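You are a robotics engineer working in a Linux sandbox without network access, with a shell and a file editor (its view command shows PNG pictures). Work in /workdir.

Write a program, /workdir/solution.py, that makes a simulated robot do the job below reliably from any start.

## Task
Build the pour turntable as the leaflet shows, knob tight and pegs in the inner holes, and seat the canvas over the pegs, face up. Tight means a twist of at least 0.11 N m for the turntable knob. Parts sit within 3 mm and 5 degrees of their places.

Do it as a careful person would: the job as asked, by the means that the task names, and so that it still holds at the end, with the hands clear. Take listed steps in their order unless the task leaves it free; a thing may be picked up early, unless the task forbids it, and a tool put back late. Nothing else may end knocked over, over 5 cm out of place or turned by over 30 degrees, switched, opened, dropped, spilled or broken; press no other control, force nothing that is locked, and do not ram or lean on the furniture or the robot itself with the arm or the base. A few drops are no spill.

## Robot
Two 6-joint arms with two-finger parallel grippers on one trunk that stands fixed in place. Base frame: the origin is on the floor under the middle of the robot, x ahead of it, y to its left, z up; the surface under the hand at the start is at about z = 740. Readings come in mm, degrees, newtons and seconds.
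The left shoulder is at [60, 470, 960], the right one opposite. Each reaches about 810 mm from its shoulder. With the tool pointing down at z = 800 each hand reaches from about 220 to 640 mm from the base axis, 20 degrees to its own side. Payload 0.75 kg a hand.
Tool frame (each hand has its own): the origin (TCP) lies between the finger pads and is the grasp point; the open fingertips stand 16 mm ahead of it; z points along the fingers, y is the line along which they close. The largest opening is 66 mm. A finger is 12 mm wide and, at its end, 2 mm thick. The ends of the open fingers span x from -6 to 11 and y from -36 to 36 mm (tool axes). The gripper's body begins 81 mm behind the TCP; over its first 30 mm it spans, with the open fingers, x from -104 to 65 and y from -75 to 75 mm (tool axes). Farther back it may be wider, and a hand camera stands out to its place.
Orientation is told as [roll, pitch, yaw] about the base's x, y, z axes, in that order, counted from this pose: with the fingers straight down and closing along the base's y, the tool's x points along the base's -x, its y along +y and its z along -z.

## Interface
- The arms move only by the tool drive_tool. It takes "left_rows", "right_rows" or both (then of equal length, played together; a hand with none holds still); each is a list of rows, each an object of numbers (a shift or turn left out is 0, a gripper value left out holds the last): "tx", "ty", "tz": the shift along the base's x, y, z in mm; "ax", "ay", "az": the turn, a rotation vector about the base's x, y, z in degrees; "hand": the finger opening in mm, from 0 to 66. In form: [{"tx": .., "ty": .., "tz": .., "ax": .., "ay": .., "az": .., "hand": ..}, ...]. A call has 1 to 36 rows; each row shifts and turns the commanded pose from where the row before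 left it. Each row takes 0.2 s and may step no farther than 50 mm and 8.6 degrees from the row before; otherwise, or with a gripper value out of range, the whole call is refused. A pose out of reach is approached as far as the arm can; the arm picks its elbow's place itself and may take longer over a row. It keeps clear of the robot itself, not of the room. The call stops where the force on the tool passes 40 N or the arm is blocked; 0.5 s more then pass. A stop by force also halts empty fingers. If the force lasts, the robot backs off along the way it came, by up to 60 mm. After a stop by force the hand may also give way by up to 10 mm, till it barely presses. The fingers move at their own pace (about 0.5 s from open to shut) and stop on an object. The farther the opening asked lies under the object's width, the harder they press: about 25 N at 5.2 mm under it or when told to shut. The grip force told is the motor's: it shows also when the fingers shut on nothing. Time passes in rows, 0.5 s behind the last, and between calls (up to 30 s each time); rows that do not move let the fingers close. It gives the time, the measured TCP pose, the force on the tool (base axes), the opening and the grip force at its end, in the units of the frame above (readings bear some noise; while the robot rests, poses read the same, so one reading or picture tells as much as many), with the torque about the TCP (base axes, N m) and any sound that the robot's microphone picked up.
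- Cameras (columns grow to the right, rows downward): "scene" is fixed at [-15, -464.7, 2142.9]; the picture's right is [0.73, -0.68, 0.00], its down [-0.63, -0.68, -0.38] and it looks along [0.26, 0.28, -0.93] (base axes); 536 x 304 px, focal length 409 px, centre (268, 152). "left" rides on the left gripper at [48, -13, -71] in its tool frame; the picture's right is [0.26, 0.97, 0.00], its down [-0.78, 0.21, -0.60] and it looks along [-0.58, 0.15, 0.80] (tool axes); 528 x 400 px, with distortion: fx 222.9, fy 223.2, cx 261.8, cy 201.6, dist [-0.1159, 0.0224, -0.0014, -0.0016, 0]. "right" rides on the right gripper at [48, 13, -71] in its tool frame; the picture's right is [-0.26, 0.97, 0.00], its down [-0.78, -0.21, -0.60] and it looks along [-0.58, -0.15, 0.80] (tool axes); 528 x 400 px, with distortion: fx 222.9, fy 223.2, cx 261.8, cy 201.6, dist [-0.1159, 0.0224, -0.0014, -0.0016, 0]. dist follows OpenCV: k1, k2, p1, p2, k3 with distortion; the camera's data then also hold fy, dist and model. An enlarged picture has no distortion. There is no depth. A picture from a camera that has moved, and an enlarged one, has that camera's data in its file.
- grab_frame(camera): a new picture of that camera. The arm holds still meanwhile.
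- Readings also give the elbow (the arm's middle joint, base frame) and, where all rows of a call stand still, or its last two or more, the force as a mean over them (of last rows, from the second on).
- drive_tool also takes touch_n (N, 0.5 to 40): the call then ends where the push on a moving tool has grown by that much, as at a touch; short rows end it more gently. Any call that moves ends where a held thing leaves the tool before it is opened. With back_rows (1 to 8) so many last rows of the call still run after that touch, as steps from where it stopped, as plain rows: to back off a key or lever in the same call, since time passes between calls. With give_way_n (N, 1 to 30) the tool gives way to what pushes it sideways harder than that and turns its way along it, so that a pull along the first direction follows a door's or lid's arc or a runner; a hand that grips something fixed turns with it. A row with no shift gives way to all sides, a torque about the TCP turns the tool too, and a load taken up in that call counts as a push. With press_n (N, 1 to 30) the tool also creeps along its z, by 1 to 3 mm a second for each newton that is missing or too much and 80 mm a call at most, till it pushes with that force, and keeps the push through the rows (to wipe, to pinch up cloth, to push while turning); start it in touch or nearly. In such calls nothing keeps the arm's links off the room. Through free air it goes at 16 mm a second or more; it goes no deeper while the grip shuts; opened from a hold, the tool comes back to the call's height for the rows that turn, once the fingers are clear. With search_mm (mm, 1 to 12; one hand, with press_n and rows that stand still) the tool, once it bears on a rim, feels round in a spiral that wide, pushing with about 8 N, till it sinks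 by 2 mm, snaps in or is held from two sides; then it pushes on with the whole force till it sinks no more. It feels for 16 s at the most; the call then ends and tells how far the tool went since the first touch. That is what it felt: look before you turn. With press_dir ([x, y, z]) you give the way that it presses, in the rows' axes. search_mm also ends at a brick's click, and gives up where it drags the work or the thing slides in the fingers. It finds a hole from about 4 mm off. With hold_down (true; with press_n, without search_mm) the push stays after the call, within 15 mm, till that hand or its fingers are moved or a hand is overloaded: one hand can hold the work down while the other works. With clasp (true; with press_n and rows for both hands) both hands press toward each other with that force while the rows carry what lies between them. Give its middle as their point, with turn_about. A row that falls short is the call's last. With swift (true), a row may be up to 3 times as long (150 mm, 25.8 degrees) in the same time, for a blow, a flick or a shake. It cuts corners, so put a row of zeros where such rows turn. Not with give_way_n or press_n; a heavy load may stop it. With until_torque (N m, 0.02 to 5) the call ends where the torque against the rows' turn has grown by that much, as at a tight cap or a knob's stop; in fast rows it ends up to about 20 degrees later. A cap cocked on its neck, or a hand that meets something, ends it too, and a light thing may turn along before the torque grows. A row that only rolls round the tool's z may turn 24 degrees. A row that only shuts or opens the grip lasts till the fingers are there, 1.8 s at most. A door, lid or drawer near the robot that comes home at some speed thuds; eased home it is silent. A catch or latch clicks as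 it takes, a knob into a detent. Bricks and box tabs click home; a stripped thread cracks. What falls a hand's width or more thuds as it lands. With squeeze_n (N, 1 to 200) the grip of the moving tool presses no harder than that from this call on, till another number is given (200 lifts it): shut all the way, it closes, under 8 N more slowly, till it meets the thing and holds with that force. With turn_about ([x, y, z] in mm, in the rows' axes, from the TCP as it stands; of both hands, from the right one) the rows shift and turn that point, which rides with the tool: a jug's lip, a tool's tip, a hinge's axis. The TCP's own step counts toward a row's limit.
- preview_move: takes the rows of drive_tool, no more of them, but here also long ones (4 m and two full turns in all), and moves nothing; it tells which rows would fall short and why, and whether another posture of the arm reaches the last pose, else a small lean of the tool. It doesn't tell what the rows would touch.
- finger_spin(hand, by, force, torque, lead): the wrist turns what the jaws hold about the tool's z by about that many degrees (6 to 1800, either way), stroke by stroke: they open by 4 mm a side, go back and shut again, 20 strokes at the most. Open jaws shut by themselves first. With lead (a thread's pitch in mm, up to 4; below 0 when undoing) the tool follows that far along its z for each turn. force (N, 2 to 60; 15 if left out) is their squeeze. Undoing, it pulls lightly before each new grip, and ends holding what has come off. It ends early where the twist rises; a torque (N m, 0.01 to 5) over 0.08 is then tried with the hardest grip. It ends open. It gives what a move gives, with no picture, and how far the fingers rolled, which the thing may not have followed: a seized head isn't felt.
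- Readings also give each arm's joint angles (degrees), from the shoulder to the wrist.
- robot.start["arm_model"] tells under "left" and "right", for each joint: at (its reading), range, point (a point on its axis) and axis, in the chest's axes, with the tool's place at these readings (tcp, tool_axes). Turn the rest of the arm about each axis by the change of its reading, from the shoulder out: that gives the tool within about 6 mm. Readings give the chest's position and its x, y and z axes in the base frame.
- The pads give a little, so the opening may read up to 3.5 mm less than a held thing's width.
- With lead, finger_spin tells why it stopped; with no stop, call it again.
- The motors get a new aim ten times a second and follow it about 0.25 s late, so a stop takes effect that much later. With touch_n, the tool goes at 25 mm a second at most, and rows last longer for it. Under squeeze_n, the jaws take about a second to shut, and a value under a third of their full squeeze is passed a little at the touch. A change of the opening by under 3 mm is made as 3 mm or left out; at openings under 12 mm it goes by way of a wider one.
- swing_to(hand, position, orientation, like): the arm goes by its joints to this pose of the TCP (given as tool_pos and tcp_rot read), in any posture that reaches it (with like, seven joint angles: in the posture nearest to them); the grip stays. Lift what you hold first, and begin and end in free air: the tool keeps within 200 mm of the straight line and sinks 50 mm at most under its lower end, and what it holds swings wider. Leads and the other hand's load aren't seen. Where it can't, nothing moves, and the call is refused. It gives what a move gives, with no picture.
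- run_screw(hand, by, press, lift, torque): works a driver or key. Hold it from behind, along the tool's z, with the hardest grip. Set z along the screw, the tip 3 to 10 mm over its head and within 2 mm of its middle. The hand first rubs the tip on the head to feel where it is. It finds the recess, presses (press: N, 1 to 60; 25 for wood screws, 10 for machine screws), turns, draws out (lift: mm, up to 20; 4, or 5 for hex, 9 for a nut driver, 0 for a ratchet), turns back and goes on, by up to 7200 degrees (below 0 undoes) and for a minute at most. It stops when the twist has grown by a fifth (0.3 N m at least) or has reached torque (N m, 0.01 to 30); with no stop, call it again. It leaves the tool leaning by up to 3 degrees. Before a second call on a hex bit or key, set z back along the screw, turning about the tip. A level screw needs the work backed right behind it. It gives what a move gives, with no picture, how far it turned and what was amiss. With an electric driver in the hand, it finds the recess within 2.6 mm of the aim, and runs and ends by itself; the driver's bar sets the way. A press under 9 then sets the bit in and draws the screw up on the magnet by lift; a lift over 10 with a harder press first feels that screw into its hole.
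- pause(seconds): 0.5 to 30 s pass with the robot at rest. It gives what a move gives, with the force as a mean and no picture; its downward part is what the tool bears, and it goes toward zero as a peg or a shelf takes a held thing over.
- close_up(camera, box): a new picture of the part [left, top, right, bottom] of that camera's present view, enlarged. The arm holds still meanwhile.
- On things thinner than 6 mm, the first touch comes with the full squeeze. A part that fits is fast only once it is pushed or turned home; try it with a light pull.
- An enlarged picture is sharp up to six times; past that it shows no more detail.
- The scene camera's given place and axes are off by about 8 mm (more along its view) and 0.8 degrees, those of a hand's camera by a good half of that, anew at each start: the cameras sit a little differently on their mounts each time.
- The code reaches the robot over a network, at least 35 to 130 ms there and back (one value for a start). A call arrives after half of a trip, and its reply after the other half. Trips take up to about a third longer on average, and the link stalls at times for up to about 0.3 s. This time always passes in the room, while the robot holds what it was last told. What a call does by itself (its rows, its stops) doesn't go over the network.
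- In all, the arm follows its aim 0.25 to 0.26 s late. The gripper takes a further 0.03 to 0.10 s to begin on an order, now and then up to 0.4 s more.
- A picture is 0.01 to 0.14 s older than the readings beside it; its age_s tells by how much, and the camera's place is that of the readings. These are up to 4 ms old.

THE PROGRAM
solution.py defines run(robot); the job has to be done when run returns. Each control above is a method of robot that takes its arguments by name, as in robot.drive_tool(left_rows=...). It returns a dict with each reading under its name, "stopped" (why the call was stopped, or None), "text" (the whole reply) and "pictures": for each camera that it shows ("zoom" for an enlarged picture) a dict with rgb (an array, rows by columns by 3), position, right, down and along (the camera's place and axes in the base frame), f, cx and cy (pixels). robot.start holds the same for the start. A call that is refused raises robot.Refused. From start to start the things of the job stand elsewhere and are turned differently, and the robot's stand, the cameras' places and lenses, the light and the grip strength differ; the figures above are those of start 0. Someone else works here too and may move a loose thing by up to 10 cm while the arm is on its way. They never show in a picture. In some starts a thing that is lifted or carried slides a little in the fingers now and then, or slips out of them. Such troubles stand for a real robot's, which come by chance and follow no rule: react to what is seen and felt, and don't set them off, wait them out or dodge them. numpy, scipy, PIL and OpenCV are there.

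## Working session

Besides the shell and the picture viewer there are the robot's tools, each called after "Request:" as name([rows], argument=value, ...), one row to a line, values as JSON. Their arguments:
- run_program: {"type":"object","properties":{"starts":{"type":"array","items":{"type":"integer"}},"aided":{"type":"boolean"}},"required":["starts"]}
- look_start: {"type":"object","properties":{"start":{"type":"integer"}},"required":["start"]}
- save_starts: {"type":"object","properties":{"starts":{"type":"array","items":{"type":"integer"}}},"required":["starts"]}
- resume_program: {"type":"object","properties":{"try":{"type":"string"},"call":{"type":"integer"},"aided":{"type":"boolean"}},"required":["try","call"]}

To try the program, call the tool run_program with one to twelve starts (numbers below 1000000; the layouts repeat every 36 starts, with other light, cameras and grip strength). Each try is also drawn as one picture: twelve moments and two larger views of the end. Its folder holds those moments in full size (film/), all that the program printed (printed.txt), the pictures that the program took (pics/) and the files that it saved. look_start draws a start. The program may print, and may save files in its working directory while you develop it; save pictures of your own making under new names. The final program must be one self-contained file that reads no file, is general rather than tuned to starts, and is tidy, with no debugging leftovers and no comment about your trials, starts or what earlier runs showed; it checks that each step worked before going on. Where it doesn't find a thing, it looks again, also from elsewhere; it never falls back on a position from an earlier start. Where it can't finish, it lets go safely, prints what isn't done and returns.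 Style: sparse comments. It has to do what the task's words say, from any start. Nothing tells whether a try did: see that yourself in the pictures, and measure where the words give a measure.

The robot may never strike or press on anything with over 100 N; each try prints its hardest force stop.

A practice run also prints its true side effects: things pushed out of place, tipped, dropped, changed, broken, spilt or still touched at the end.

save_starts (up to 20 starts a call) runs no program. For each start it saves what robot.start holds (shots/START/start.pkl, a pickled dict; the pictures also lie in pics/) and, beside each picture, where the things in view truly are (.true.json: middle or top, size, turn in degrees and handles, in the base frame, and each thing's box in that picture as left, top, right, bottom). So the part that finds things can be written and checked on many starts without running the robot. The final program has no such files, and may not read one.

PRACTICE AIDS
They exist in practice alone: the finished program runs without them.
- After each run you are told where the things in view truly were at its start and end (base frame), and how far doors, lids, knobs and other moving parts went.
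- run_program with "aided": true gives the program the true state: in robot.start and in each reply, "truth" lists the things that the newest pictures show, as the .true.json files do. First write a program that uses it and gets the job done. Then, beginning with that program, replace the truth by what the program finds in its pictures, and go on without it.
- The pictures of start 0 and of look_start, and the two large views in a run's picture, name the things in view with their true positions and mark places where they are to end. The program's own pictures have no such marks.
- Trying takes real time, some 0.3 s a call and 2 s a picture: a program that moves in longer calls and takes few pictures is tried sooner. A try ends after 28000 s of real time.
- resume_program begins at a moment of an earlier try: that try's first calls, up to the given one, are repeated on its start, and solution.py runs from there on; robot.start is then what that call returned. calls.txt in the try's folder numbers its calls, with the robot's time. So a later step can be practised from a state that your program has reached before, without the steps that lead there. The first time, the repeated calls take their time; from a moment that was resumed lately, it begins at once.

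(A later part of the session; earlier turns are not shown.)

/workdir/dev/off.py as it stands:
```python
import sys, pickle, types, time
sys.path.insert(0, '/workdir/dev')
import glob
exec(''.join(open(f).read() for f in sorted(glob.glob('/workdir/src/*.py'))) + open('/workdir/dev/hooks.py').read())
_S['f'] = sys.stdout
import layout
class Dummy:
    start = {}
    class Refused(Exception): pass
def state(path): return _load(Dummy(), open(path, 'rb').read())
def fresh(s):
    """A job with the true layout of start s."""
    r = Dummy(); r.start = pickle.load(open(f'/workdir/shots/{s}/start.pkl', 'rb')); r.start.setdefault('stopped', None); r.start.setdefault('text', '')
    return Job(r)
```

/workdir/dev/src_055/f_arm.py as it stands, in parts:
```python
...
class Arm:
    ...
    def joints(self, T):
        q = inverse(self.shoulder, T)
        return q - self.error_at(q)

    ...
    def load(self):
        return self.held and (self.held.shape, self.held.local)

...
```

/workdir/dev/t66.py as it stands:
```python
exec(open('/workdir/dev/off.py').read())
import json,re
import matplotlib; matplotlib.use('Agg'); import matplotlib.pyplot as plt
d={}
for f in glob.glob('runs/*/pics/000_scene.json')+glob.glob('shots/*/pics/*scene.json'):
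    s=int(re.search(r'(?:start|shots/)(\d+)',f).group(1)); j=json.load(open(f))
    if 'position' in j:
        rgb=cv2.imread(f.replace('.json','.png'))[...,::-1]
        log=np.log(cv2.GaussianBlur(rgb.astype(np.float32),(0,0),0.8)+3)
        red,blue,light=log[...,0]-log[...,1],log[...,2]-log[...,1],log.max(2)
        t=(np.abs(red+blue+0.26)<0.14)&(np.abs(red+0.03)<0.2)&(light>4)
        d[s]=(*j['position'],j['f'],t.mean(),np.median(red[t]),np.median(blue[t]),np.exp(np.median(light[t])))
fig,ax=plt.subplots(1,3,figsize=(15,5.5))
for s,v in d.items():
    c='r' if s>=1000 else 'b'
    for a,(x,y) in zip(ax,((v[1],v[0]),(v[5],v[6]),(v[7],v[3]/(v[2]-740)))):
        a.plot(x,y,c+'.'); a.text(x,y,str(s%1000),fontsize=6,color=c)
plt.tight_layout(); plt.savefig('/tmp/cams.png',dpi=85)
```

```bash
cd /workdir && python3 - <<'EOF'
s=open('dev/t66.py').read()
s=s.replace("import matplotlib; matplotlib.use('Agg'); import matplotlib.pyplot as plt\n","")
s=s[:s.index('fig,ax')]+'''
K=np.array(list(d)); V=np.array(list(d.values())); V[:,3]/=(V[:,2]-740)
print(len(K))
for i,n in enumerate('x y z px/mm share red blue light'.split()):
    o=np.argsort(V[:,i]); f=lambda k: f"{K[k]}:{V[k,i]:.3g}" if i>2 else f"{K[k]}:{V[k,i]:.0f}"
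    print(n,' '.join(map(f,o[:6])),'...',' '.join(map(f,o[-6:])))
for k in range(len(K)):
    if V[k,0]<-230 or abs(V[k,1])>520: print(K[k],V[k,:3].round(),end=' ')
'''
open('dev/t66.py','w').write(s)
EOF
python3 dev/t66.py
```

```text
214
x 174:-400 1012:-362 1053:-348 1048:-262 173:-208 76:-195 ... 12:310 120:314 33:316 1077:316 168:320 43:332
y 1012:-1112 1053:-1105 1048:-952 1065:-902 176:-835 37:-794 ... 1068:276 31:277 167:310 1000:342 1074:447 90:469
z 1065:1475 37:1509 43:1532 176:1633 90:1692 56:1788 ... 1052:2263 1007:2264 126:2270 53:2274 1097:2278 64:2294
px/mm 19:0.203 1022:0.205 4:0.215 1039:0.216 111:0.217 1066:0.226 ... 37:0.375 93:0.382 72:0.384 174:0.396 43:0.404 1065:0.438
share 1012:0.139 1022:0.143 4:0.154 191:0.16 1048:0.16 1053:0.161 ... 1024:0.394 12:0.398 129:0.412 21:0.419 185:0.432 1080:0.434
red 36:-0.154 1082:-0.147 185:-0.132 1065:-0.131 1092:-0.124 1059:-0.12 ... 1070:0.00274 170:0.00591 4:0.00677 15:0.0149 1033:0.0168 72:0.0237
blue 172:-0.232 85:-0.229 1033:-0.22 17:-0.213 54:-0.212 72:-0.211 ... 36:-0.0943 1059:-0.0916 1051:-0.0915 119:-0.089 1082:-0.0869 121:-0.069
light 1011:124 1015:127 1061:128 27:129 1032:133 1096:136 ... 18:210 1047:212 16:216 1051:224 1048:228 43:238
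174 [-400. -680. 1794.] 37 [ 260. -794. 1509.] 176 [ 269. -835. 1633.] 43 [ 332. -734. 1532.] 1048 [-262. -952. 2190.] 1012 [ -362. -1112.  1984.] 1065 [ 267. -902. 1475.] 1053 [ -348. -1105.  2103.] 
```

Request:
run_program(starts=[1012,1053,1048,1065,1022,1011,1074,1082,1033,1051,1000,1077], aided=true)

```text
start 1012: the program ran to its end; ended at 1354 s after 1041 calls; force stops 0; side effects: none; picture: runs/068_start1012/film.png
truly, at the start (base frame, mm): turntable base middle [434.0, 68.0, 790.0], turned -120.0 degrees; thrust bearing middle [635.0, -97.0, 746.0], turned 55.0 degrees; turntable hub middle [435.0, -163.0, 756.0], turned 85.0 degrees; blue turntable arm middle [234.0, -262.0, 746.0], turned -99.0 degrees; silver turntable arm middle [305.0, -250.0, 746.0], turned -90.0 degrees; brass collar middle [494.0, -263.0, 746.0], turned -91.0 degrees; canvas peg middle [275.0, 506.0, 762.0], turned -16.0 degrees; canvas peg middle [273.0, 312.0, 762.0], turned -138.0 degrees; canvas peg middle [264.0, 265.0, 762.0], turned -118.0 degrees; canvas peg middle [294.0, 83.0, 762.0], turned -139.0 degrees; class canvas middle [415.0, 360.0, 793.0], turned -90.0 degrees; turntable knob middle [256.0, -23.0, 747.0], turned -94.0 degrees; turntable leaflet middle [691.0, 164.0, 873.0], turned -89.0 degrees
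truly, at the end (base frame, mm): turntable base middle [289.0, 42.0, 790.0], turned -49.0 degrees; thrust bearing middle [289.0, 43.0, 775.0], turned 131.0 degrees; turntable hub middle [289.0, 43.0, 797.0], turned 123.0 degrees; blue turntable arm middle [289.0, 43.0, 813.0], turned 33.0 degrees; silver turntable arm middle [289.0, 43.0, 813.0], turned -59.0 degrees; canvas peg middle [242.0, 121.0, 831.0], turned -135.0 degrees; canvas peg middle [367.0, 93.0, 830.0], turned -101.0 degrees; canvas peg middle [212.0, -7.0, 830.0], turned 94.0 degrees; canvas peg middle [338.0, -36.0, 830.0], turned -168.0 degrees; class canvas middle [289.0, 43.0, 852.0], turned -103.0 degrees
Trying again: the silver arm slipped out of the fingers.
The turntable is built and the canvas is seated.

start 1053: the program ran to its end; ended at 1493 s after 1138 calls; force stops 0; side effects: none; picture: runs/068_start1053/film.png
truly, at the start (base frame, mm): turntable base middle [567.0, -87.0, 790.0], turned 49.0 degrees; thrust bearing middle [399.0, -178.0, 746.0], turned 157.0 degrees; turntable hub middle [635.0, -325.0, 756.0], turned -57.0 degrees; blue turntable arm middle [327.0, -435.0, 746.0], turned -101.0 degrees; silver turntable arm middle [399.0, -439.0, 746.0], turned -89.0 degrees; brass collar middle [454.0, -408.0, 746.0], turned 163.0 degrees; canvas peg middle [416.0, 373.0, 762.0], turned 153.0 degrees; canvas peg middle [287.0, 237.0, 762.0], turned 43.0 degrees; canvas peg middle [352.0, 80.0, 762.0], turned -171.0 degrees; canvas peg middle [434.0, -264.0, 762.0], turned -6.0 degrees; class canvas middle [515.0, 210.0, 793.0], turned -90.0 degrees; turntable knob middle [640.0, -481.0, 747.0], turned -16.0 degrees
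truly, at the end (base frame, mm): turntable base middle [533.0, -145.0, 790.0], turned 74.0 degrees; thrust bearing middle [533.0, -146.0, 775.0], turned 138.0 degrees; turntable hub middle [533.0, -146.0, 797.0], turned 59.0 degrees; blue turntable arm middle [533.0, -146.0, 813.0], turned -30.0 degrees; canvas peg middle [488.0, -225.0, 832.0], turned -30.0 degrees; canvas peg middle [453.0, -99.0, 830.0], turned -161.0 degrees; canvas peg middle [613.0, -192.0, 830.0], turned 97.0 degrees; canvas peg middle [578.0, -65.0, 830.0], turned -25.0 degrees; class canvas middle [533.0, -146.0, 853.0], turned -76.0 degrees
Trying again: the knob is no longer where it was.
The turntable is built and the canvas is seated.

start 1048: the program ran to its end; ended at 1237 s after 950 calls; force stops 0; side effects: none; picture: runs/068_start1048/film.png
truly, at the start (base frame, mm): turntable base middle [435.0, 68.0, 790.0], turned -120.0 degrees; thrust bearing middle [635.0, -97.0, 746.0], turned 55.0 degrees; turntable hub middle [435.0, -163.0, 756.0], turned 85.0 degrees; blue turntable arm middle [234.0, -262.0, 746.0], turned -99.0 degrees; silver turntable arm middle [305.0, -250.0, 746.0], turned -90.0 degrees; brass collar middle [494.0, -263.0, 746.0], turned -91.0 degrees; canvas peg middle [275.0, 506.0, 762.0], turned -16.0 degrees; canvas peg middle [273.0, 312.0, 762.0], turned -138.0 degrees; canvas peg middle [264.0, 265.0, 762.0], turned -118.0 degrees; canvas peg middle [294.0, 83.0, 762.0], turned -139.0 degrees; class canvas middle [415.0, 360.0, 793.0], turned -90.0 degrees; turntable knob middle [256.0, -23.0, 747.0], turned -94.0 degrees; turntable leaflet middle [691.0, 164.0, 873.0], turned -89.0 degrees
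truly, at the end (base frame, mm): turntable base middle [372.0, -18.0, 790.0], turned -126.0 degrees; turntable hub middle [372.0, -17.0, 797.0], turned -74.0 degrees; blue turntable arm middle [372.0, -17.0, 813.0], turned -162.0 degrees; silver turntable arm middle [372.0, -18.0, 813.0], turned -71.0 degrees; canvas peg middle [285.0, -46.0, 830.0], turned -55.0 degrees; canvas peg middle [402.0, -105.0, 830.0], turned -31.0 degrees; canvas peg middle [343.0, 70.0, 830.0], turned 172.0 degrees; canvas peg middle [461.0, 12.0, 830.0], turned -35.0 degrees; class canvas middle [373.0, -18.0, 852.0], turned -117.0 degrees
The turntable is built and the canvas is seated.

start 1065: the program ran to its end; ended at 1456 s after 1021 calls; force stops 0; side effects: none; picture: runs/068_start1065/film.png
truly, at the start (base frame, mm): turntable base middle [557.0, -82.0, 790.0], turned 91.0 degrees; thrust bearing middle [494.0, -532.0, 746.0], turned 70.0 degrees; turntable hub middle [545.0, -308.0, 756.0], turned -76.0 degrees; blue turntable arm middle [311.0, -428.0, 746.0], turned -89.0 degrees; silver turntable arm middle [350.0, -439.0, 746.0], turned -89.0 degrees; brass collar middle [258.0, -463.0, 746.0], turned -159.0 degrees; canvas peg middle [322.0, 336.0, 762.0], turned -178.0 degrees; canvas peg middle [346.0, 176.0, 751.0], turned 91.0 degrees; canvas peg middle [285.0, 135.0, 767.0], turned -90.0 degrees; canvas peg middle [352.0, -149.0, 762.0], turned 73.0 degrees; class canvas middle [465.0, 160.0, 793.0], turned -90.0 degrees; turntable knob middle [557.0, -538.0, 747.0], turned -116.0 degrees
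truly, at the end (base frame, mm): turntable base middle [455.0, -125.0, 790.0], turned 44.0 degrees; turntable hub middle [455.0, -125.0, 797.0], turned -46.0 degrees; blue turntable arm middle [455.0, -125.0, 813.0], turned -136.0 degrees; silver turntable arm middle [455.0, -125.0, 813.0], turned -45.0 degrees; canvas peg middle [390.0, -60.0, 830.0], turned 75.0 degrees; canvas peg middle [388.0, -190.0, 831.0], turned -7.0 degrees; canvas peg middle [521.0, -60.0, 830.0], turned -107.0 degrees; canvas peg middle [520.0, -191.0, 830.0], turned 26.0 degrees; class canvas middle [454.0, -126.0, 852.0], turned -90.0 degrees
The turntable is built and the canvas is seated.

start 1022: the program ran to its end; ended at 1203 s after 902 calls; force stops 0; side effects: none; picture: runs/068_start1022/film.png
truly, at the start (base frame, mm): turntable base middle [341.0, 47.0, 790.0], turned 172.0 degrees; thrust bearing middle [536.0, -293.0, 746.0], turned 38.0 degrees; turntable hub middle [476.0, -165.0, 756.0], turned 76.0 degrees; blue turntable arm middle [267.0, -353.0, 746.0], turned 76.0 degrees; silver turntable arm middle [590.0, -151.0, 746.0], turned 92.0 degrees; brass collar middle [214.0, -85.0, 746.0], turned -6.0 degrees; canvas peg middle [284.0, 495.0, 762.0], turned 91.0 degrees; canvas peg middle [280.0, 404.0, 762.0], turned 178.0 degrees; canvas peg middle [285.0, 329.0, 762.0], turned 25.0 degrees; canvas peg middle [265.0, 171.0, 762.0], turned 71.0 degrees; class canvas middle [415.0, 360.0, 793.0], turned -90.0 degrees; turntable knob middle [546.0, 51.0, 747.0], turned -82.0 degrees; turntable leaflet middle [746.0, 74.0, 873.0], turned -93.0 degrees
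truly, at the end (base frame, mm): turntable base middle [351.0, -7.0, 790.0], turned 173.0 degrees; turntable hub middle [351.0, -7.0, 797.0], turned 106.0 degrees; blue turntable arm middle [351.0, -7.0, 813.0], turned -75.0 degrees; silver turntable arm middle [351.0, -7.0, 813.0], turned 16.0 degrees; canvas peg middle [326.0, 82.0, 830.0], turned 78.0 degrees; canvas peg middle [262.0, -32.0, 830.0], turned -167.0 degrees; canvas peg middle [440.0, 19.0, 830.0], turned 44.0 degrees; canvas peg middle [375.0, -97.0, 830.0], turned 94.0 degrees; class canvas middle [351.0, -6.0, 852.0], turned -119.0 degrees; turntable knob middle [351.0, -7.0, 839.0], turned 97.0 degrees
Trying again: the bearing slipped out of the fingers.
The turntable is built and the canvas is seated.

start 1011: the program ran to its end; ended at 1155 s after 889 calls; force stops 0; side effects: none; picture: runs/068_start1011/film.png
truly, at the start (base frame, mm): turntable base middle [601.0, -158.0, 790.0], turned -85.0 degrees; thrust bearing middle [635.0, -488.0, 746.0], turned 110.0 degrees; turntable hub middle [517.0, -334.0, 756.0], turned -85.0 degrees; blue turntable arm middle [293.0, -453.0, 746.0], turned -96.0 degrees; silver turntable arm middle [413.0, -212.0, 746.0], turned 82.0 degrees; brass collar middle [658.0, -408.0, 746.0], turned 0.0 degrees; canvas peg middle [323.0, 324.0, 762.0], turned -157.0 degrees; canvas peg middle [335.0, 185.0, 767.0], turned -90.0 degrees; canvas peg middle [364.0, 121.0, 762.0], turned -13.0 degrees; canvas peg middle [314.0, -287.0, 762.0], turned -150.0 degrees; class canvas middle [515.0, 160.0, 793.0], turned -90.0 degrees; turntable knob middle [553.0, -528.0, 747.0], turned 112.0 degrees
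truly, at the end (base frame, mm): turntable base middle [472.0, -132.0, 790.0], turned -143.0 degrees; turntable hub middle [471.0, -132.0, 797.0], turned -47.0 degrees; blue turntable arm middle [471.0, -132.0, 813.0], turned -47.0 degrees; silver turntable arm middle [471.0, -132.0, 813.0], turned 45.0 degrees; canvas peg middle [408.0, -64.0, 830.0], turned -83.0 degrees; canvas peg middle [533.0, -200.0, 830.0], turned -21.0 degrees; canvas peg middle [537.0, -66.0, 830.0], turned -13.0 degrees; class canvas middle [471.0, -132.0, 852.0], turned -91.0 degrees
The turntable is built and the canvas is seated.

start 1074: the program ran to its end; ended at 1214 s after 888 calls; force stops 0; side effects: none; picture: runs/068_start1074/film.png
truly, at the start (base frame, mm): turntable base middle [426.0, 141.0, 790.0], turned 94.0 degrees; thrust bearing middle [523.0, -308.0, 746.0], turned 177.0 degrees; turntable hub middle [558.0, -176.0, 756.0], turned 62.0 degrees; blue turntable arm middle [262.0, -258.0, 746.0], turned -90.0 degrees; silver turntable arm middle [361.0, -314.0, 746.0], turned 85.0 degrees; brass collar middle [494.0, -71.0, 746.0], turned 100.0 degrees; canvas peg middle [298.0, 474.0, 762.0], turned 152.0 degrees; canvas peg middle [320.0, 391.0, 762.0], turned 65.0 degrees; canvas peg middle [285.0, 335.0, 767.0], turned -90.0 degrees; canvas peg middle [272.0, 145.0, 762.0], turned 4.0 degrees; class canvas middle [465.0, 360.0, 793.0], turned -90.0 degrees; turntable knob middle [396.0, -37.0, 747.0], turned 43.0 degrees
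truly, at the end (base frame, mm): turntable base middle [357.0, -16.0, 790.0], turned 46.0 degrees; turntable hub middle [357.0, -16.0, 797.0], turned 102.0 degrees; blue turntable arm middle [357.0, -17.0, 813.0], turned 103.0 degrees; canvas peg middle [267.0, -38.0, 830.0], turned 103.0 degrees; canvas peg middle [336.0, 73.0, 830.0], turned -11.0 degrees; canvas peg middle [378.0, -107.0, 830.0], turned 64.0 degrees; class canvas middle [357.0, -17.0, 852.0], turned -122.0 degrees
Trying again: the collar is no longer where it was.
The turntable is built and the canvas is seated.

start 1082: the program ran to its end; ended at 1141 s after 855 calls; force stops 0; side effects: none; picture: runs/068_start1082/film.png
truly, at the start (base frame, mm): turntable base middle [507.0, -143.0, 790.0], turned -102.0 degrees; thrust bearing middle [449.0, -314.0, 746.0], turned -84.0 degrees; turntable hub middle [528.0, -426.0, 756.0], turned -2.0 degrees; blue turntable arm middle [301.0, -388.0, 746.0], turned -91.0 degrees; silver turntable arm middle [400.0, -441.0, 746.0], turned -91.0 degrees; brass collar middle [701.0, -498.0, 746.0], turned 51.0 degrees; canvas peg middle [378.0, 335.0, 762.0], turned 100.0 degrees; canvas peg middle [375.0, 215.0, 751.0], turned -91.0 degrees; canvas peg middle [382.0, 42.0, 762.0], turned -18.0 degrees; canvas peg middle [380.0, -243.0, 762.0], turned 36.0 degrees; class canvas middle [515.0, 160.0, 793.0], turned -90.0 degrees; turntable knob middle [704.0, -267.0, 747.0], turned -171.0 degrees
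truly, at the end (base frame, mm): turntable base middle [408.0, -116.0, 790.0], turned -105.0 degrees; thrust bearing middle [407.0, -116.0, 775.0], turned -20.0 degrees; turntable hub middle [407.0, -116.0, 797.0], turned 52.0 degrees; blue turntable arm middle [407.0, -116.0, 813.0], turned -129.0 degrees; silver turntable arm middle [408.0, -116.0, 813.0], turned 141.0 degrees; canvas peg middle [336.0, -58.0, 830.0], turned 58.0 degrees; canvas peg middle [465.0, -44.0, 831.0], turned -174.0 degrees; canvas peg middle [349.0, -188.0, 830.0], turned -8.0 degrees; canvas peg middle [480.0, -174.0, 830.0], turned -124.0 degrees; class canvas middle [407.0, -116.0, 852.0], turned -84.0 degrees
The turntable is built and the canvas is seated.

start 1033: the program ran to its end; ended at 1446 s after 1074 calls; force stops 0; side effects: none; picture: runs/068_start1033/film.png
truly, at the start (base frame, mm): turntable base middle [491.0, -18.0, 790.0], turned 178.0 degrees; thrust bearing middle [511.0, -434.0, 746.0], turned -120.0 degrees; turntable hub middle [671.0, -123.0, 756.0], turned -5.0 degrees; blue turntable arm middle [377.0, -372.0, 746.0], turned -99.0 degrees; silver turntable arm middle [438.0, -487.0, 746.0], turned 88.0 degrees; brass collar middle [555.0, -294.0, 746.0], turned -31.0 degrees; canvas peg middle [490.0, 349.0, 762.0], turned 119.0 degrees; canvas peg middle [429.0, 281.0, 751.0], turned -96.0 degrees; canvas peg middle [385.0, 185.0, 767.0], turned -90.0 degrees; canvas peg middle [627.0, 77.0, 762.0], turned -171.0 degrees; class canvas middle [565.0, 210.0, 793.0], turned -90.0 degrees; turntable knob middle [580.0, -573.0, 747.0], turned 128.0 degrees
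truly, at the end (base frame, mm): turntable base middle [432.0, -85.0, 790.0], turned 163.0 degrees; turntable hub middle [432.0, -85.0, 797.0], turned -152.0 degrees; blue turntable arm middle [432.0, -85.0, 813.0], turned 118.0 degrees; silver turntable arm middle [432.0, -85.0, 813.0], turned 30.0 degrees; canvas peg middle [512.0, -39.0, 830.0], turned 45.0 degrees; canvas peg middle [389.0, -4.0, 831.0], turned 161.0 degrees; canvas peg middle [476.0, -166.0, 831.0], turned 98.0 degrees; canvas peg middle [352.0, -131.0, 830.0], turned -168.0 degrees; class canvas middle [432.0, -86.0, 852.0], turned -106.0 degrees
Trying again: the peg cannot be reached.
The turntable is built and the canvas is seated.

start 1051: the program ran to its end; ended at 1156 s after 845 calls; force stops 0; side effects: none; picture: runs/068_start1051/film.png
truly, at the start (base frame, mm): turntable base middle [480.0, 78.0, 790.0], turned 1.0 degrees; thrust bearing middle [279.0, -372.0, 746.0], turned 65.0 degrees; turntable hub middle [547.0, -134.0, 756.0], turned 47.0 degrees; blue turntable arm middle [296.0, -134.0, 746.0], turned 92.0 degrees; silver turntable arm middle [355.0, -300.0, 746.0], turned -90.0 degrees; brass collar middle [426.0, -326.0, 746.0], turned -51.0 degrees; canvas peg middle [252.0, 391.0, 762.0], turned -63.0 degrees; canvas peg middle [285.0, 335.0, 767.0], turned -90.0 degrees; canvas peg middle [285.0, 285.0, 767.0], turned -90.0 degrees; canvas peg middle [277.0, 73.0, 762.0], turned -54.0 degrees; class canvas middle [465.0, 310.0, 793.0], turned -90.0 degrees; turntable knob middle [353.0, -51.0, 747.0], turned -6.0 degrees; turntable leaflet middle [770.0, 84.0, 873.0], turned -81.0 degrees
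truly, at the end (base frame, mm): turntable base middle [395.0, -52.0, 790.0], turned 15.0 degrees; turntable hub middle [394.0, -52.0, 797.0], turned 30.0 degrees; blue turntable arm middle [394.0, -52.0, 813.0], turned 31.0 degrees; silver turntable arm middle [394.0, -52.0, 813.0], turned 121.0 degrees; canvas peg middle [347.0, 28.0, 830.0], turned -121.0 degrees; canvas peg middle [315.0, -99.0, 830.0], turned -66.0 degrees; canvas peg middle [474.0, -5.0, 830.0], turned 144.0 degrees; class canvas middle [394.0, -52.0, 852.0], turned -104.0 degrees; turntable knob middle [395.0, -52.0, 839.0], turned 98.0 degrees
The turntable is built and the canvas is seated.

start 1000: the program ran to its end; ended at 1285 s after 932 calls; force stops 0; side effects: none; picture: runs/068_start1000/film.png
truly, at the start (base frame, mm): turntable base middle [473.0, 9.0, 790.0], turned -90.0 degrees; thrust bearing middle [530.0, -199.0, 746.0], turned 143.0 degrees; turntable hub middle [639.0, -126.0, 756.0], turned -177.0 degrees; blue turntable arm middle [446.0, -359.0, 746.0], turned 51.0 degrees; silver turntable arm middle [697.0, -517.0, 746.0], turned -28.0 degrees; brass collar middle [521.0, -111.0, 746.0], turned 113.0 degrees; canvas peg middle [404.0, 387.0, 762.0], turned 100.0 degrees; canvas peg middle [385.0, 235.0, 767.0], turned -90.0 degrees; canvas peg middle [431.0, 212.0, 762.0], turned -85.0 degrees; canvas peg middle [352.0, -70.0, 762.0], turned -36.0 degrees; class canvas middle [565.0, 210.0, 793.0], turned -90.0 degrees; turntable knob middle [684.0, -322.0, 747.0], turned -95.0 degrees
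truly, at the end (base frame, mm): turntable base middle [412.0, -75.0, 790.0], turned -105.0 degrees; thrust bearing middle [412.0, -75.0, 775.0], turned 135.0 degrees; turntable hub middle [412.0, -74.0, 797.0], turned -62.0 degrees; blue turntable arm middle [412.0, -75.0, 813.0], turned 120.0 degrees; silver turntable arm middle [412.0, -75.0, 813.0], turned 29.0 degrees; brass collar middle [412.0, -75.0, 825.0], turned 135.0 degrees; canvas peg middle [366.0, 5.0, 830.0], turned 102.0 degrees; canvas peg middle [331.0, -119.0, 830.0], turned -84.0 degrees; canvas peg middle [492.0, -30.0, 830.0], turned -150.0 degrees; canvas peg middle [458.0, -154.0, 830.0], turned -7.0 degrees; class canvas middle [413.0, -75.0, 852.0], turned -105.0 degrees
Trying again: the fingers did not get hold of the bearing.
The turntable is built and the canvas is seated.

start 1077: the program ran to its end; ended at 1342 s after 962 calls; force stops 1, the hardest at 40 N; side effects: none; picture: runs/068_start1077/film.png
truly, at the start (base frame, mm): turntable base middle [546.0, 72.0, 790.0], turned 107.0 degrees; thrust bearing middle [481.0, -127.0, 746.0], turned -153.0 degrees; turntable hub middle [615.0, -193.0, 756.0], turned -14.0 degrees; blue turntable arm middle [385.0, -239.0, 746.0], turned -93.0 degrees; silver turntable arm middle [596.0, -447.0, 746.0], turned -26.0 degrees; brass collar middle [486.0, -183.0, 746.0], turned -76.0 degrees; canvas peg middle [390.0, 510.0, 751.0], turned 3.0 degrees; canvas peg middle [385.0, 385.0, 767.0], turned -90.0 degrees; canvas peg middle [433.0, 366.0, 762.0], turned 179.0 degrees; canvas peg middle [363.0, 178.0, 762.0], turned 128.0 degrees; class canvas middle [565.0, 360.0, 793.0], turned -90.0 degrees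; turntable knob middle [651.0, -332.0, 747.0], turned 160.0 degrees
truly, at the end (base frame, mm): turntable base middle [413.0, -70.0, 790.0], turned 108.0 degrees; turntable hub middle [413.0, -70.0, 797.0], turned -55.0 degrees; silver turntable arm middle [413.0, -71.0, 813.0], turned 33.0 degrees; canvas peg middle [489.0, -20.0, 830.0], turned 146.0 degrees; canvas peg middle [361.0, 6.0, 830.0], turned -151.0 degrees; canvas peg middle [335.0, -121.0, 830.0], turned 48.0 degrees; canvas peg middle [465.0, -147.0, 830.0], turned -117.0 degrees; class canvas middle [413.0, -70.0, 852.0], turned -101.0 degrees
The turntable is built and the canvas is seated.
```

```bash
cd /workdir && grep -B7 -A5 "STOPPED.*40\|STOPPED.*force" runs/068_start1077/log.txt | grep -v learn | cut -c1-220 | head -30; echo; grep -E "creep|see . peg|see . (blue|silver)|set_peg|seated|rub|TROUBLE" runs/068_start1053/log.txt | awk '$1>700' | cut -c1-170 | tail -62 | uniq
```

```text
 493  see r knob share 0.81 n 138 d 143 off 2.9 err [-5.7 -3.9  2.7] tilt 0.6/0
 504  creep -> -0.4 n 9 entry: lat 1.2 2.1 1.4 ang 0.3 F0 2.4 after: maxlat 1.6 maxFxy 4.0 maxF 0.0 end F 2.7 1.8 2.2
 505  take width 32.6
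 508  see r knob share 0.84 n 96 d 106 off 2.3 err [-6.  -3.4  2.5] tilt 1.1/0 moved [-0.4 -0.7 -0.  -0.6  0.   2.2]
 510  see r base share 0.95 n 81 d 220 off 1.8 err [-0.  -1.2 -0.4] tilt 0.1/0
 512  see r knob share 0.86 n 97 d 106 off 0.8 err [ 1.4 -1.4  2.7] tilt 0.4/1 moved [0.3 0.  0.  0.7 0.3 0.4]
 521  STOPPED stopped in row 1 (right hand): the force on the tool passed its limit at 40 N (the readings are from after the stop); the commanded pose is now the measured one
 521  creep -> 6.2 n 9 entry: lat 0.9 1.1 0.5 ang 0.3 F0 1.8 after: maxlat 0.5 maxFxy 1.8 maxF 0.0 end F 1.8 2.6 -1.5
 529  rub True (2.2,0.3,-0.1|-1) (0.2,-1.6,-0.2|-0) (-2.0,-0.3,-0.6|-0) (-0.6,0.2,-1.2|3) (-0.7,0.0,-1.0|-0) (0.6,1.6,-0.1|0) (3.1,1.7,0.3|-1) (-0.6,0.1,-2.5|0)
 534  creep -> 3.5 n 5 entry: lat 0.7 1.0 1.1 ang 0.7 F0 2.1 after: maxlat 1.1 maxFxy 0.9 maxF 0.0 end F 2.1 6.1 15.9
 541  see r knob share 0.89 n 137 d 88 off 1.7 err [ 1.6 -1.2  2.4] tilt 0.5/0
 545  twist False q6 143 Tz 0.0 F [6.6 9.4 0.5] [([416.0, -48.0, 845.0], 119.0, 0), ([416.0, -48.0, 790.0], 123.0, 0)]

 716   see l peg share 0.93 n 73 d 105 off 0.1 err [-3.   3.   0.5] tilt 0.7/1 moved [ 0.1 -0.1  0.   0.1  0.  -0. ]
 731   creep -> 8.9 n 15 entry: lat 0.2 0.3 0.3 ang 0.2 F0 2.1 after: maxlat 1.4 maxFxy 5.7 maxF 5.4 end F 5.4 6.5 10.0
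 748   creep -> 25.6 n 17 entry: lat 2.3 ang 0.7 F0 9.3 after: maxlat 8.9 maxFxy 13.1 maxF 15.7 end F 15.7 15.6 16.9
 753   see l peg share 0.58 n 61 d 105 off 1.8 FAILED
 754   see l peg share 0.91 n 76 d 97 off 3.8 err [-2.7  3.2  0.6] tilt 15.1/15 moved [ -0.3 -17.2  -0.    8.8  -0.1   2.6]
 756   see l peg share 0.80 n 84 d 98 off 1.5 err [-2.   3.4 -0.7] tilt 2.7/5 moved [ 0.7  2.5  0.2 -1.5  0.2 -0.2]
 758   see l blue arm share 0.82 n 92 d 199 off 1.4 err [-1.5  2.1 -0.5] yaw -0.3 tilt 0.9/0
 760   see l peg share 0.86 n 83 d 99 off 0.6 err [-2.3  3.6 -0.5] tilt 0.4/1 moved [-0.1  1.4 -0.1 -0.6 -0.   0.1]
 776   creep -> 9.1 n 16 entry: lat 0.8 0.8 0.9 ang 0.5 F0 2.2 after: maxlat 3.0 maxFxy 2.7 maxF 6.0 end F 6.0 7.3 7.8
 792   rub False (0.6,-2.1,-0.4|8) (0.4,-1.7,-0.8|8) (0.3,-1.6,-0.9|8) (-0.2,-1.3,-0.6|7) (-0.8,-1.7,-0.6|6) (-0.0,-2.1,-0.5|8) (1.3,-3.2,-0.4|6) (-0.1,-0.9,-0.9|7) (0.2,
 798   see l peg share 0.87 n 77 d 100 off 0.9 err [-2.5  3.3 -0.5] tilt 1.6/2 moved [-0.2  2.1 -0.1 -0.8 -0.1  0.1]
 800   see l blue arm share 0.87 n 83 d 201 off 0.9 err [-2.4  1.5 -0.4] yaw -0.2 tilt 0.4/0
 802   see l peg share 0.89 n 77 d 100 off 0.1 err [-2.4  2.7 -0.1] tilt 0.6/1 moved [-0.   0.1 -0.  -0.1 -0.  -0. ]
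 815   creep -> 8.7 n 13 entry: lat 0.8 1.1 1.6 ang 0.5 F0 1.6 after: maxlat 1.6 maxFxy 9.9 maxF 3.1 end F 3.1 4.1 7.5
 832   creep -> 19.8 n 17 entry: lat 1.0 ang 0.3 F0 7.1 after: maxlat 5.2 maxFxy 14.4 maxF 15.0 end F 15.0 14.6 16.1
 837   see l peg share 0.74 n 52 d 98 off 1.7 FAILED
 838   see l peg share 0.84 n 52 d 97 off 3.0 err [-2.7  3.3 -0.6] tilt 3.4/8 moved [-0.4 -4.7 -0.1  2.9 -0.1  0.9]
 841   see l peg share 0.67 n 96 d 142 off 6.2 err [-3.1  3.5  1.5] tilt 1.2/11
 842   see l blue arm share 0.83 n 52 d 229 off 0.7 err [-2.2  2.4 -0.1] yaw -0.0 tilt 0.4/0
 855   creep -> -1.0 n 9 entry: lat 0.3 1.0 1.2 ang 0.5 F0 2.4 after: maxlat 1.2 maxFxy 5.2 maxF 0.0 end F 0.9 2.2 1.8
 883   creep -> 11.8 n 27 entry: lat 1.3 ang 0.5 F0 5.0 after: maxlat 11.4 maxFxy 10.3 maxF 20.8 end F 20.6 20.4 21.6
 890   see r peg share 0.94 n 88 d 145 off 6.8 err [-0.3  1.   0.7] tilt 0.3/0
 891   see r blue arm share 0.90 n 41 d 147 off 2.7 err [-0.7  1.   0.2] yaw 0.3 tilt 0.5/0
 891  set_peg 
 896    see l peg share 0.85 n 108 d 182 off 10.1 err [-2.6  2.4 -0.4] tilt 0.5/0
 899   see r peg share 0.94 n 106 d 174 off 3.0 err [-1.1  0.2 -0.6] tilt 0.1/0
 909   creep -> -0.3 n 8 entry: lat 0.4 0.8 1.3 ang 0.5 F0 4.8 after: maxlat 1.3 maxFxy 10.7 maxF 0.0 end F 4.8 4.7 4.5
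 913   see r peg share 0.92 n 65 d 117 off 0.2 err [-1.   0.3 -0.4] tilt 0.2/0 moved [-0.2  0.2 -0.  -0.2  0.  -0.2]
 915   see r blue arm share 0.94 n 48 d 131 off 1.7 err [-1.8  2.2  0.2] yaw 0.3 tilt 0.2/0
 917   see r peg share 0.91 n 65 d 117 off 0.4 err [-2.   1.6  1. ] tilt 0.7/0 moved [-0.5  0.1  0.   0.   0.1 -0.4]
 935   creep -> 0.5 n 18 entry: lat 1.2 0.5 0.8 ang 0.2 F0 2.2 after: maxlat 1.6 maxFxy 5.0 maxF 4.4 end F 4.4 4.1 6.6
 949   creep -> 27.1 n 14 entry: lat 2.3 ang 0.8 F0 10.8 after: maxlat 7.2 maxFxy 8.6 maxF 15.9 end F 15.9 15.8 16.5
 954   see r peg share 0.91 n 40 d 116 off 1.0 err [-1.7  1.1  1.4] tilt 3.1/4 moved [-3.6  0.9  0.  -0.2 -1.   0.2]
 957   see r peg share 0.90 n 87 d 150 off 4.1 err [-1.5  1.1  0.9] tilt 0.1/0
 958   see r blue arm share 0.91 n 23 d 124 off 0.4 err [-1.1  1.4  0.4] yaw -0.1 tilt 0.6/0
 958  set_peg 
 961    see r peg share 0.95 n 107 d 184 off 9.1 err [-2.   1.2  1.2] tilt 0.0/0
 963   see r peg share 0.92 n 106 d 172 off 1.2 err [-1.3  0.2  0.5] tilt 0.2/0
 975   creep -> 0.0 n 10 entry: lat 0.5 0.2 2.0 ang 0.5 F0 3.9 after: maxlat 2.0 maxFxy 2.3 maxF 0.0 end F 4.2 4.3 3.4
 979   see r peg share 0.88 n 70 d 113 off 1.6 err [-1.7  0.4  0.8] tilt 0.7/0 moved [-0.3  0.2 -0.1 -0.5 -1.3  0.8]
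 981   see r silver arm share 0.95 n 61 d 116 off 0.7 err [-2.2  1.  -0. ] yaw -0.0 tilt 0.7/0
 983   see r peg share 0.88 n 70 d 113 off 0.2 err [-1.8  0.2  1.5] tilt 1.5/1 moved [-0.3  0.1 -0.  -0.1 -0.1 -0.1]
 996   creep -> 9.4 n 13 entry: lat 1.6 1.3 1.5 ang 0.1 F0 1.8 after: maxlat 3.1 maxFxy 5.1 maxF 4.3 end F 4.3 4.4 9.8
1008   rub True (0.3,0.5,0.4|4) (0.4,0.5,-0.1|8) (-0.7,0.4,-0.3|6) (-0.3,0.3,-0.6|9) (-0.9,-1.2,-0.4|6) (-0.7,0.0,0.5|4) (2.2,0.9,0.7|5) (-1.5,-1.1,-0.7|7) (-2.2,-1.3,-1.
1013   creep -> -0.8 n 5 entry: lat 0.5 ang 0.3 F0 1.1 after: maxlat 0.5 maxFxy 15.4 maxF 4.8 end F 4.8 6.2 5.6
1029   creep -> 22.5 n 16 entry: lat 0.1 ang 0.3 F0 6.0 after: maxlat 7.7 maxFxy 14.9 maxF 14.9 end F 14.9 15.0 15.9
1034   see r peg share 0.89 n 35 d 112 off 1.4 err [ 0.2  0.9 -0.3] tilt 4.7/5 moved [-5.8  1.6 -0.1 -0.2 -1.4  0.2]
1037   see r peg share 0.90 n 76 d 149 off 2.1 err [-1.7  0.7  1.3] tilt 0.4/0
1038   see r silver arm share 0.98 n 23 d 116 off 0.4 err [-1.8  1.4  0.1] yaw -0.4 tilt 0.7/0
1055   creep -> -0.0 n 11 entry: lat 1.0 0.4 1.2 ang 0.2 F0 2.5 after: maxlat 1.2 maxFxy 3.1 maxF 0.0 end F 2.6 1.7 2.7
1062   see r blue arm share 0.94 n 123 d 238 off 0.8 err [-2.2  1.8  0.2] yaw 0.2 tilt 0.6/0
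1083  creep -> 0.0 n 16 entry: lat 0.4 0.7 1.1 ang 0.3 F0 0.9 after: maxlat 1.1 maxFxy 2.5 maxF 0.0 end F 1.8 0.3 0.7
1087  see r blue arm share 0.95 n 152 d 305 off 1.2 err [-2.4  2.2  0.1] yaw -0.0 tilt 0.5/0
1088  see r silver arm share 0.91 n 157 d 305 off 1.0 err [-2.1  1.7 -0.3] yaw 0.0 tilt 0.5/0
1094  creep -> -0.1 n 3 entry: lat 3.5 0.8 ang 0.7 F0 1.8 after: maxlat 0.8 maxFxy 9.9 maxF 0.0 end F 1.6 2.0 2.0
1100  creep -> -0.3 n 5 entry: lat 1.6 1.9 0.3 ang 0.2 F0 2.5 after: maxlat 0.6 maxFxy 9.2 maxF 0.0 end F 1.4 2.5 3.7
1119  creep -> 0.8 n 18 entry: lat 0.7 0.7 ang 0.1 F0 2.3 after: maxlat 3.1 maxFxy 11.5 maxF 6.4 end F 6.2 6.2 7.1
1120  seated [3.  3.2] [-1.3  0.2 -0.   1.9 -2.5 -1.4] [([535.0, -147.0, 852.0], -76.0, 1), ([533.0, -145.0, 790.0], 74.0, 0)]
1126  seated [5.3 1.2] [-2.8  0.2  0.1  0.8  0.9 -1.9] [([533.0, -143.0, 851.0], -76.0, 3), ([533.0, -145.0, 790.0], 74.0, 0)]
1132  seated [5.5 0.5] [-2.7  0.2  0.2  0.5  0.3 -2.1] [([533.0, -144.0, 851.0], -76.0, 3), ([533.0, -145.0, 790.0], 74.0, 0)]
1136  seated [1.8 1.4] [-0.6  0.1  0.2  0.1 -1.4  1. ] [([533.0, -146.0, 853.0], -76.0, 1), ([533.0, -145.0, 790.0], 74.0, 0)]
```

```bash
cd /workdir && grep measure_seat runs/068_start1053/log.txt | cut -c1-330; sed -n '/    def creep/,$p' src/f_arm.py; sed -n 519,524p runs/068_start1077/calls.txt | cut -c1-260; python3 - <<'EOF'
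import pickle,numpy as np
np.set_printoptions(precision=1,suppress=True,linewidth=200)
for n,t in pickle.load(open('/workdir/runs/068_start1077/creeps.pkl','rb')):
    if n==521: print(t[:,:4].T)
for r in pickle.load(open('/workdir/runs/068_start1077/joints.pkl','rb')):
    if 519<=r[0]<=522 and r[1]==-1: print(r[0],np.degrees(r[2]),np.degrees(r[3]),r[5],r[6])
EOF
```

```text
1088  measure_seat [ 530.6 -143.2  842.9] 14.0 [([533.0, -145.0, 813.0], -32.0, 0), ([488.0, -224.0, 833.0], -31.0, 7), ([454.0, -96.0, 830.0], -163.0, 0), ([611.0, -194.0, 830.0], 95.0, 0), ([579.0, -65.0, 830.0], -25.0, 0)]
    def creep(self, T, point, way=-UP, push=4.0, guided=0.0, pace=2.5):
        """Bring a point of the tool along a way to where it is at pose T, in short steps that make up for its drift.

        Over the last guided mm there is no steering. Gives the distance that is left if something pushes back.
        """
        left = (apply(T, point) - apply(self.tool(self.want), point)) @ way
        e, felt = self.miss(T, point), []
        self.rising = bool(self.joints(T)[1] < self.joints(shift(*(-5 * way)) @ T)[1])
        while (ahead := e[3:] @ way) > 0.6 and left > -15:
            if felt and ahead > guided:
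                self.bias = self.bias + max(0.8 - 0.1 * len(felt), 0.35) * self.steer(e - np.r_[0, 0, 0, ahead * way], point, way)
            left -= np.clip(ahead, 1, pace)
            moved = self.play([self.joints(shift(*(-left * way)) @ T)], level=True)
            e = self.miss(T, point)
            felt.append(-self.force @ way)
            if len(felt) > 4 and ahead > guided:
                self.drag = np.median(felt[:-2])
            if not moved or felt[-1] > (self.drag + push if len(felt) > 4 or ahead < guided else 20):
                break
        if left <= -15:  # the robot has cut rows short
            self.restart(self.q)
            self.adrift = True
        return e[3:] @ way

    def settle(self, T, point):
        """Steer a point of the tool sideways to where it is at pose T."""
        for _ in range(5):
            e = self.miss(T, point) * (1, 1, 1, 1, 1, 0)
            if norm(e[3:]) < 0.8:
                break
            self.bias = self.bias + 0.7 * self.steer(e, point, -UP)
            self.play([self.want], level=True)

    def press(self, point, force):
        self.creep(shift(z=-25) @ self.tool(self.want), point, push=force, guided=100, pace=1.5)

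    def ease(self):
        """Take back a downward push."""
        for _ in range(4):
            if self.force[2] > self.drag + 3:
                self.play([self.joints(shift(z=(self.force[2] - self.drag) / 3) @ self.tool(self.want))], level=True)

    def rub(self, point, sizes):
        """Rub a point that presses down on a rim to and fro in a star. True as soon as it has sunk."""
        home, start = self.want, apply(self.pose, point)
        bearing = np.arctan2(*(start - self.shoulder)[1::-1])
        for k, sign in itertools.product(range(len(sizes)), (1, -1)):
            ease = np.clip((self.force[2] - self.drag - 4) / 3, -0.8, 2)
            home = self.joints(shift(z=ease) @ self.tool(home))
            goal = home + self.steer(np.r_[0, 0, 0, sign * sizes[k] * turn((0, 0, bearing + k * 111 * DEG))[:, 0]], point, 0 * UP)
            self.play(list(np.linspace(self.want, goal, int(2 * sizes[k]) + 1)[1:]), level=True)
            if apply(self.pose, point)[2] < start[2] - 1.3:
                return True
        return False

    def steer(self, e, point, way):
        """A change of the joints that takes out an error, mostly with the waist and wrist, which have the least friction."""
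        now, axes, places = forward(self.shoulder, self.q + self.error_at(self.q))
        lever = 60 if self.held and self.held.kind == 'canvas' else 16
        weight = np.diag([5.0 * lever] * 3 + [5.0] * 3)
        weight[3:, 3:] -= 4.2 * np.outer(way, way)
        free = np.array([1, 0.3, 0.4, 0.5, 1, 1]) * DEG
        J = weight @ np.c_[axes, np.cross(axes, apply(now, point) - places)].T * free
        return free * np.linalg.solve(J.T @ J + np.eye(6), J.T @ weight @ e)

    def fingers(self, width, **options):
        self.note(self.robot.drive_tool(**{self.name + '_rows': [{'hand': float(width)}]}, **options))
        return self.width

    def swing(self, q):
        """Let the robot itself go to a posture."""
        T = forward(self.shoulder, q)[0]
        like = np.insert(q * (-self.side, 1, 1, -self.side, 1, -self.side) / DEG, 2, 0)
        self.note(self.robot.swing_to(hand=self.name, position=T[:3, 3].tolist(), like=like.tolist(),
                                      orientation=Rotation.from_matrix(T[:3, :3] @ DOWN).as_euler('xyz', True).tolist()))
        if not self.stopped:
            self.restart(q)
            self.adrift = False

    def snap(self, points, margin):
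        """An enlarged picture of the points, or None if they are out of view, and the joint angles at that time."""
        lens, C = self.lens, apply(inv(self.camera()), points)
        x = C[:, :2] / np.maximum(C[:, 2:], 1)
        size = np.array(lens['rgb'].shape[1::-1], float)
        r2 = np.minimum((x * x).sum(1, keepdims=True), 3)
        uv = x * (1 + lens['dist'][0] * r2 + lens['dist'][1] * r2 ** 2) * lens['f'] + (lens['cx'], lens['cy'])
        uv = uv[((uv > 0) & (uv < size)).all(1)]
        if len(uv) < 3:
            return None, self.q
        margin = margin * lens['f'] / np.median(C[:, 2]) + 4
        box = size * np.clip(((np.ptp(uv, axis=0) + 2 * margin) / size).max(), 0.17, 1)
        corner = np.clip((uv.min(0) + uv.max(0) - box) / 2, 0, size - box)
        picture = Picture(self.robot.close_up(camera=self.name, box=np.r_[corner, corner + box].tolist())['pictures']['zoom'])
        return picture, inverse(self.shoulder, picture.told @ inv(self.mount))
519 693.3 s drive_tool
520 694.1 s drive_tool
521 695.3 s drive_tool
522 696.9 s drive_tool
523 698.6 s drive_tool
524 700.4 s drive_tool
[[23.8 21.6 21.3 18.6 15.2 14.1 12.1  9.7  6.2]
 [ 2.4  2.2  0.7  1.3  0.5  0.5  0.9  1.1  0.5]
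 [ 2.7  0.8  1.6  3.5  2.4  1.8  1.8  2.6 -1.5]
 [ 4.3  5.5  1.4  0.4  3.   2.6  2.4  2.   1.8]]
519 [  51.7   45.2   56.6   -4.1   75.5 -133.4] [  51.7   45.5   56.7   -4.3   75.8 -133.2] [-0.9 -2.2  1.8] 693.3
520 [  51.7   45.3   56.8   -4.    75.2 -133.4] [  51.7   45.7   56.8   -4.3   75.5 -133.2] [1.7 1.  2.6] 694.1
521 [  51.7   45.5   57.1   -4.1   74.9 -133.3] [  51.7   45.7   57.5   -4.    74.8 -133.3] [-0.9 -1.6 -1.5] 695.3
522 [  51.7   45.4   57.4   -4.    74.2 -133.3] [  51.7   45.7   57.4   -4.4   74.4 -133. ] [ 4.1  4.  -0.8] 696.9
```

```bash
cd /workdir && grep -v -E "learn|plan peg none" runs/068_start1053/log.txt | awk '$1>=640 && $1<=712 || $1>=1038 && $1<=1066' | cut -c1-190 | uniq
```

```text
 646   creep -> 10.4 n 13 entry: lat 1.0 1.0 0.5 ang 0.3 F0 1.8 after: maxlat 1.0 maxFxy 2.9 maxF 4.0 end F 4.0 5.1 8.1
 648   rub True (0.3,-1.5,-0.7|6) (-0.9,-0.9,-1.6|7)
 652   creep -> 1.9 n 4 entry: lat 1.4 ang 0.1 F0 2.9 after: maxlat 1.4 maxFxy 8.9 maxF 5.0 end F 5.0 5.8 10.1
 660   creep -> 29.0 n 8 entry: lat 1.0 ang 0.5 F0 10.1 after: maxlat 6.4 maxFxy 19.0 maxF 15.1 end F 15.1 14.8 16.9
 665   see l peg share 0.89 n 54 d 102 off 1.9 err [-1.9  2.8 -0.1] tilt 4.7/5 moved [ 4.5 -2.9 -0.1  1.   1.6  0.3]
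 668   see l peg share 0.69 n 101 d 146 off 9.8 err [-3.4  2.6  1.1] tilt 2.0/7
 669   see l silver arm share 0.60 n 66 d 225 off 1.5 FAILED
 669  set_peg 
 669   inspect peg
 672    see l peg share 0.90 n 108 d 181 off 13.5 err [-5.5  2.9  0.6] tilt 0.5/0
 672   plan peg left cost 6.2 lean 42 open 41 q [-25.  33. 114. -39.  64. 152.] -> [558. -54. 809.] q [-48.  62.  39.  11.  37. -17.]
 672   plan peg left cost 8.2 lean 48 open 41 q [-16.  29. 136. -80.  48. -18.] -> [ 440. -164.  809.] q [-61.  61.  44.  13.  26. 163.]
 672   plan peg left cost 3.4 lean 34 open 41 q [-31.  32. 112. -28.  63. 153.] -> [510. -53. 809.] q [-46.  57.  44. -13.  45.  23.]
 672   plan peg left cost 4.6 lean 42 open 41 q [-25.  33. 114. -39.  64. 152.] -> [ 442. -116.  809.] q [-59.  54.  54.  14.  30. -21.]
 672   plan peg left cost 2.7 lean 34 open 41 q [-34.  34. 107. -21.  68. 159.] -> [467. -75. 809.] q [-54.  54.  52.   5.  40.  -9.]
 672   turn_table 90.0
 685    creep -> 0.6 n 10 entry: lat 0.4 0.4 0.3 ang 0.1 F0 2.5 after: maxlat 0.3 maxFxy 3.2 maxF 0.0 end F 3.0 1.9 3.3
 693    see r blue arm share 0.94 n 228 d 239 off 1.0 err [-2.   2.8  0.3] yaw -0.1 tilt 0.2/0
 693   plan peg left cost 2.7 lean 34 open 41 q [-34.  34. 107. -21.  68. 159.] -> [471. -72. 809.] q [-53.  53.  52.   1.  39.  -3.]
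 696   see l peg share 0.93 n 104 d 159 off 1.6 err [-3.5  2.1 -0.2] tilt 0.2/0
 708   creep -> -0.2 n 10 entry: lat 0.7 0.9 0.5 ang 0.1 F0 3.2 after: maxlat 0.5 maxFxy 1.4 maxF 0.0 end F 3.3 3.2 2.4
 709   take width 21.6
 712   see l peg share 0.91 n 73 d 105 off 1.1 err [-2.   2.4 -0.9] tilt 0.4/0 moved [-0.   0.2 -0.  -0.7  0.2 -0.8]
1038   see r silver arm share 0.98 n 23 d 116 off 0.4 err [-1.8  1.4  0.1] yaw -0.4 tilt 0.7/0
1038 attempt seat_canvas t=1360 real=1844
1038  inspect canvas
1041   see l canvas share 0.94 n 174 d 269 off 0.8 err [-3.3  1.   0.6] yaw 0.1 tilt 0.1/0
1041  turn_table 20.0
1055   creep -> -0.0 n 11 entry: lat 1.0 0.4 1.2 ang 0.2 F0 2.5 after: maxlat 1.2 maxFxy 3.1 maxF 0.0 end F 2.6 1.7 2.7
1062   see r blue arm share 0.94 n 123 d 238 off 0.8 err [-2.2  1.8  0.2] yaw 0.2 tilt 0.6/0
1065  see l canvas share 0.98 n 185 d 267 off 1.6 err [-2.9  0.   1.6] yaw 0.4 tilt 0.5/0
```

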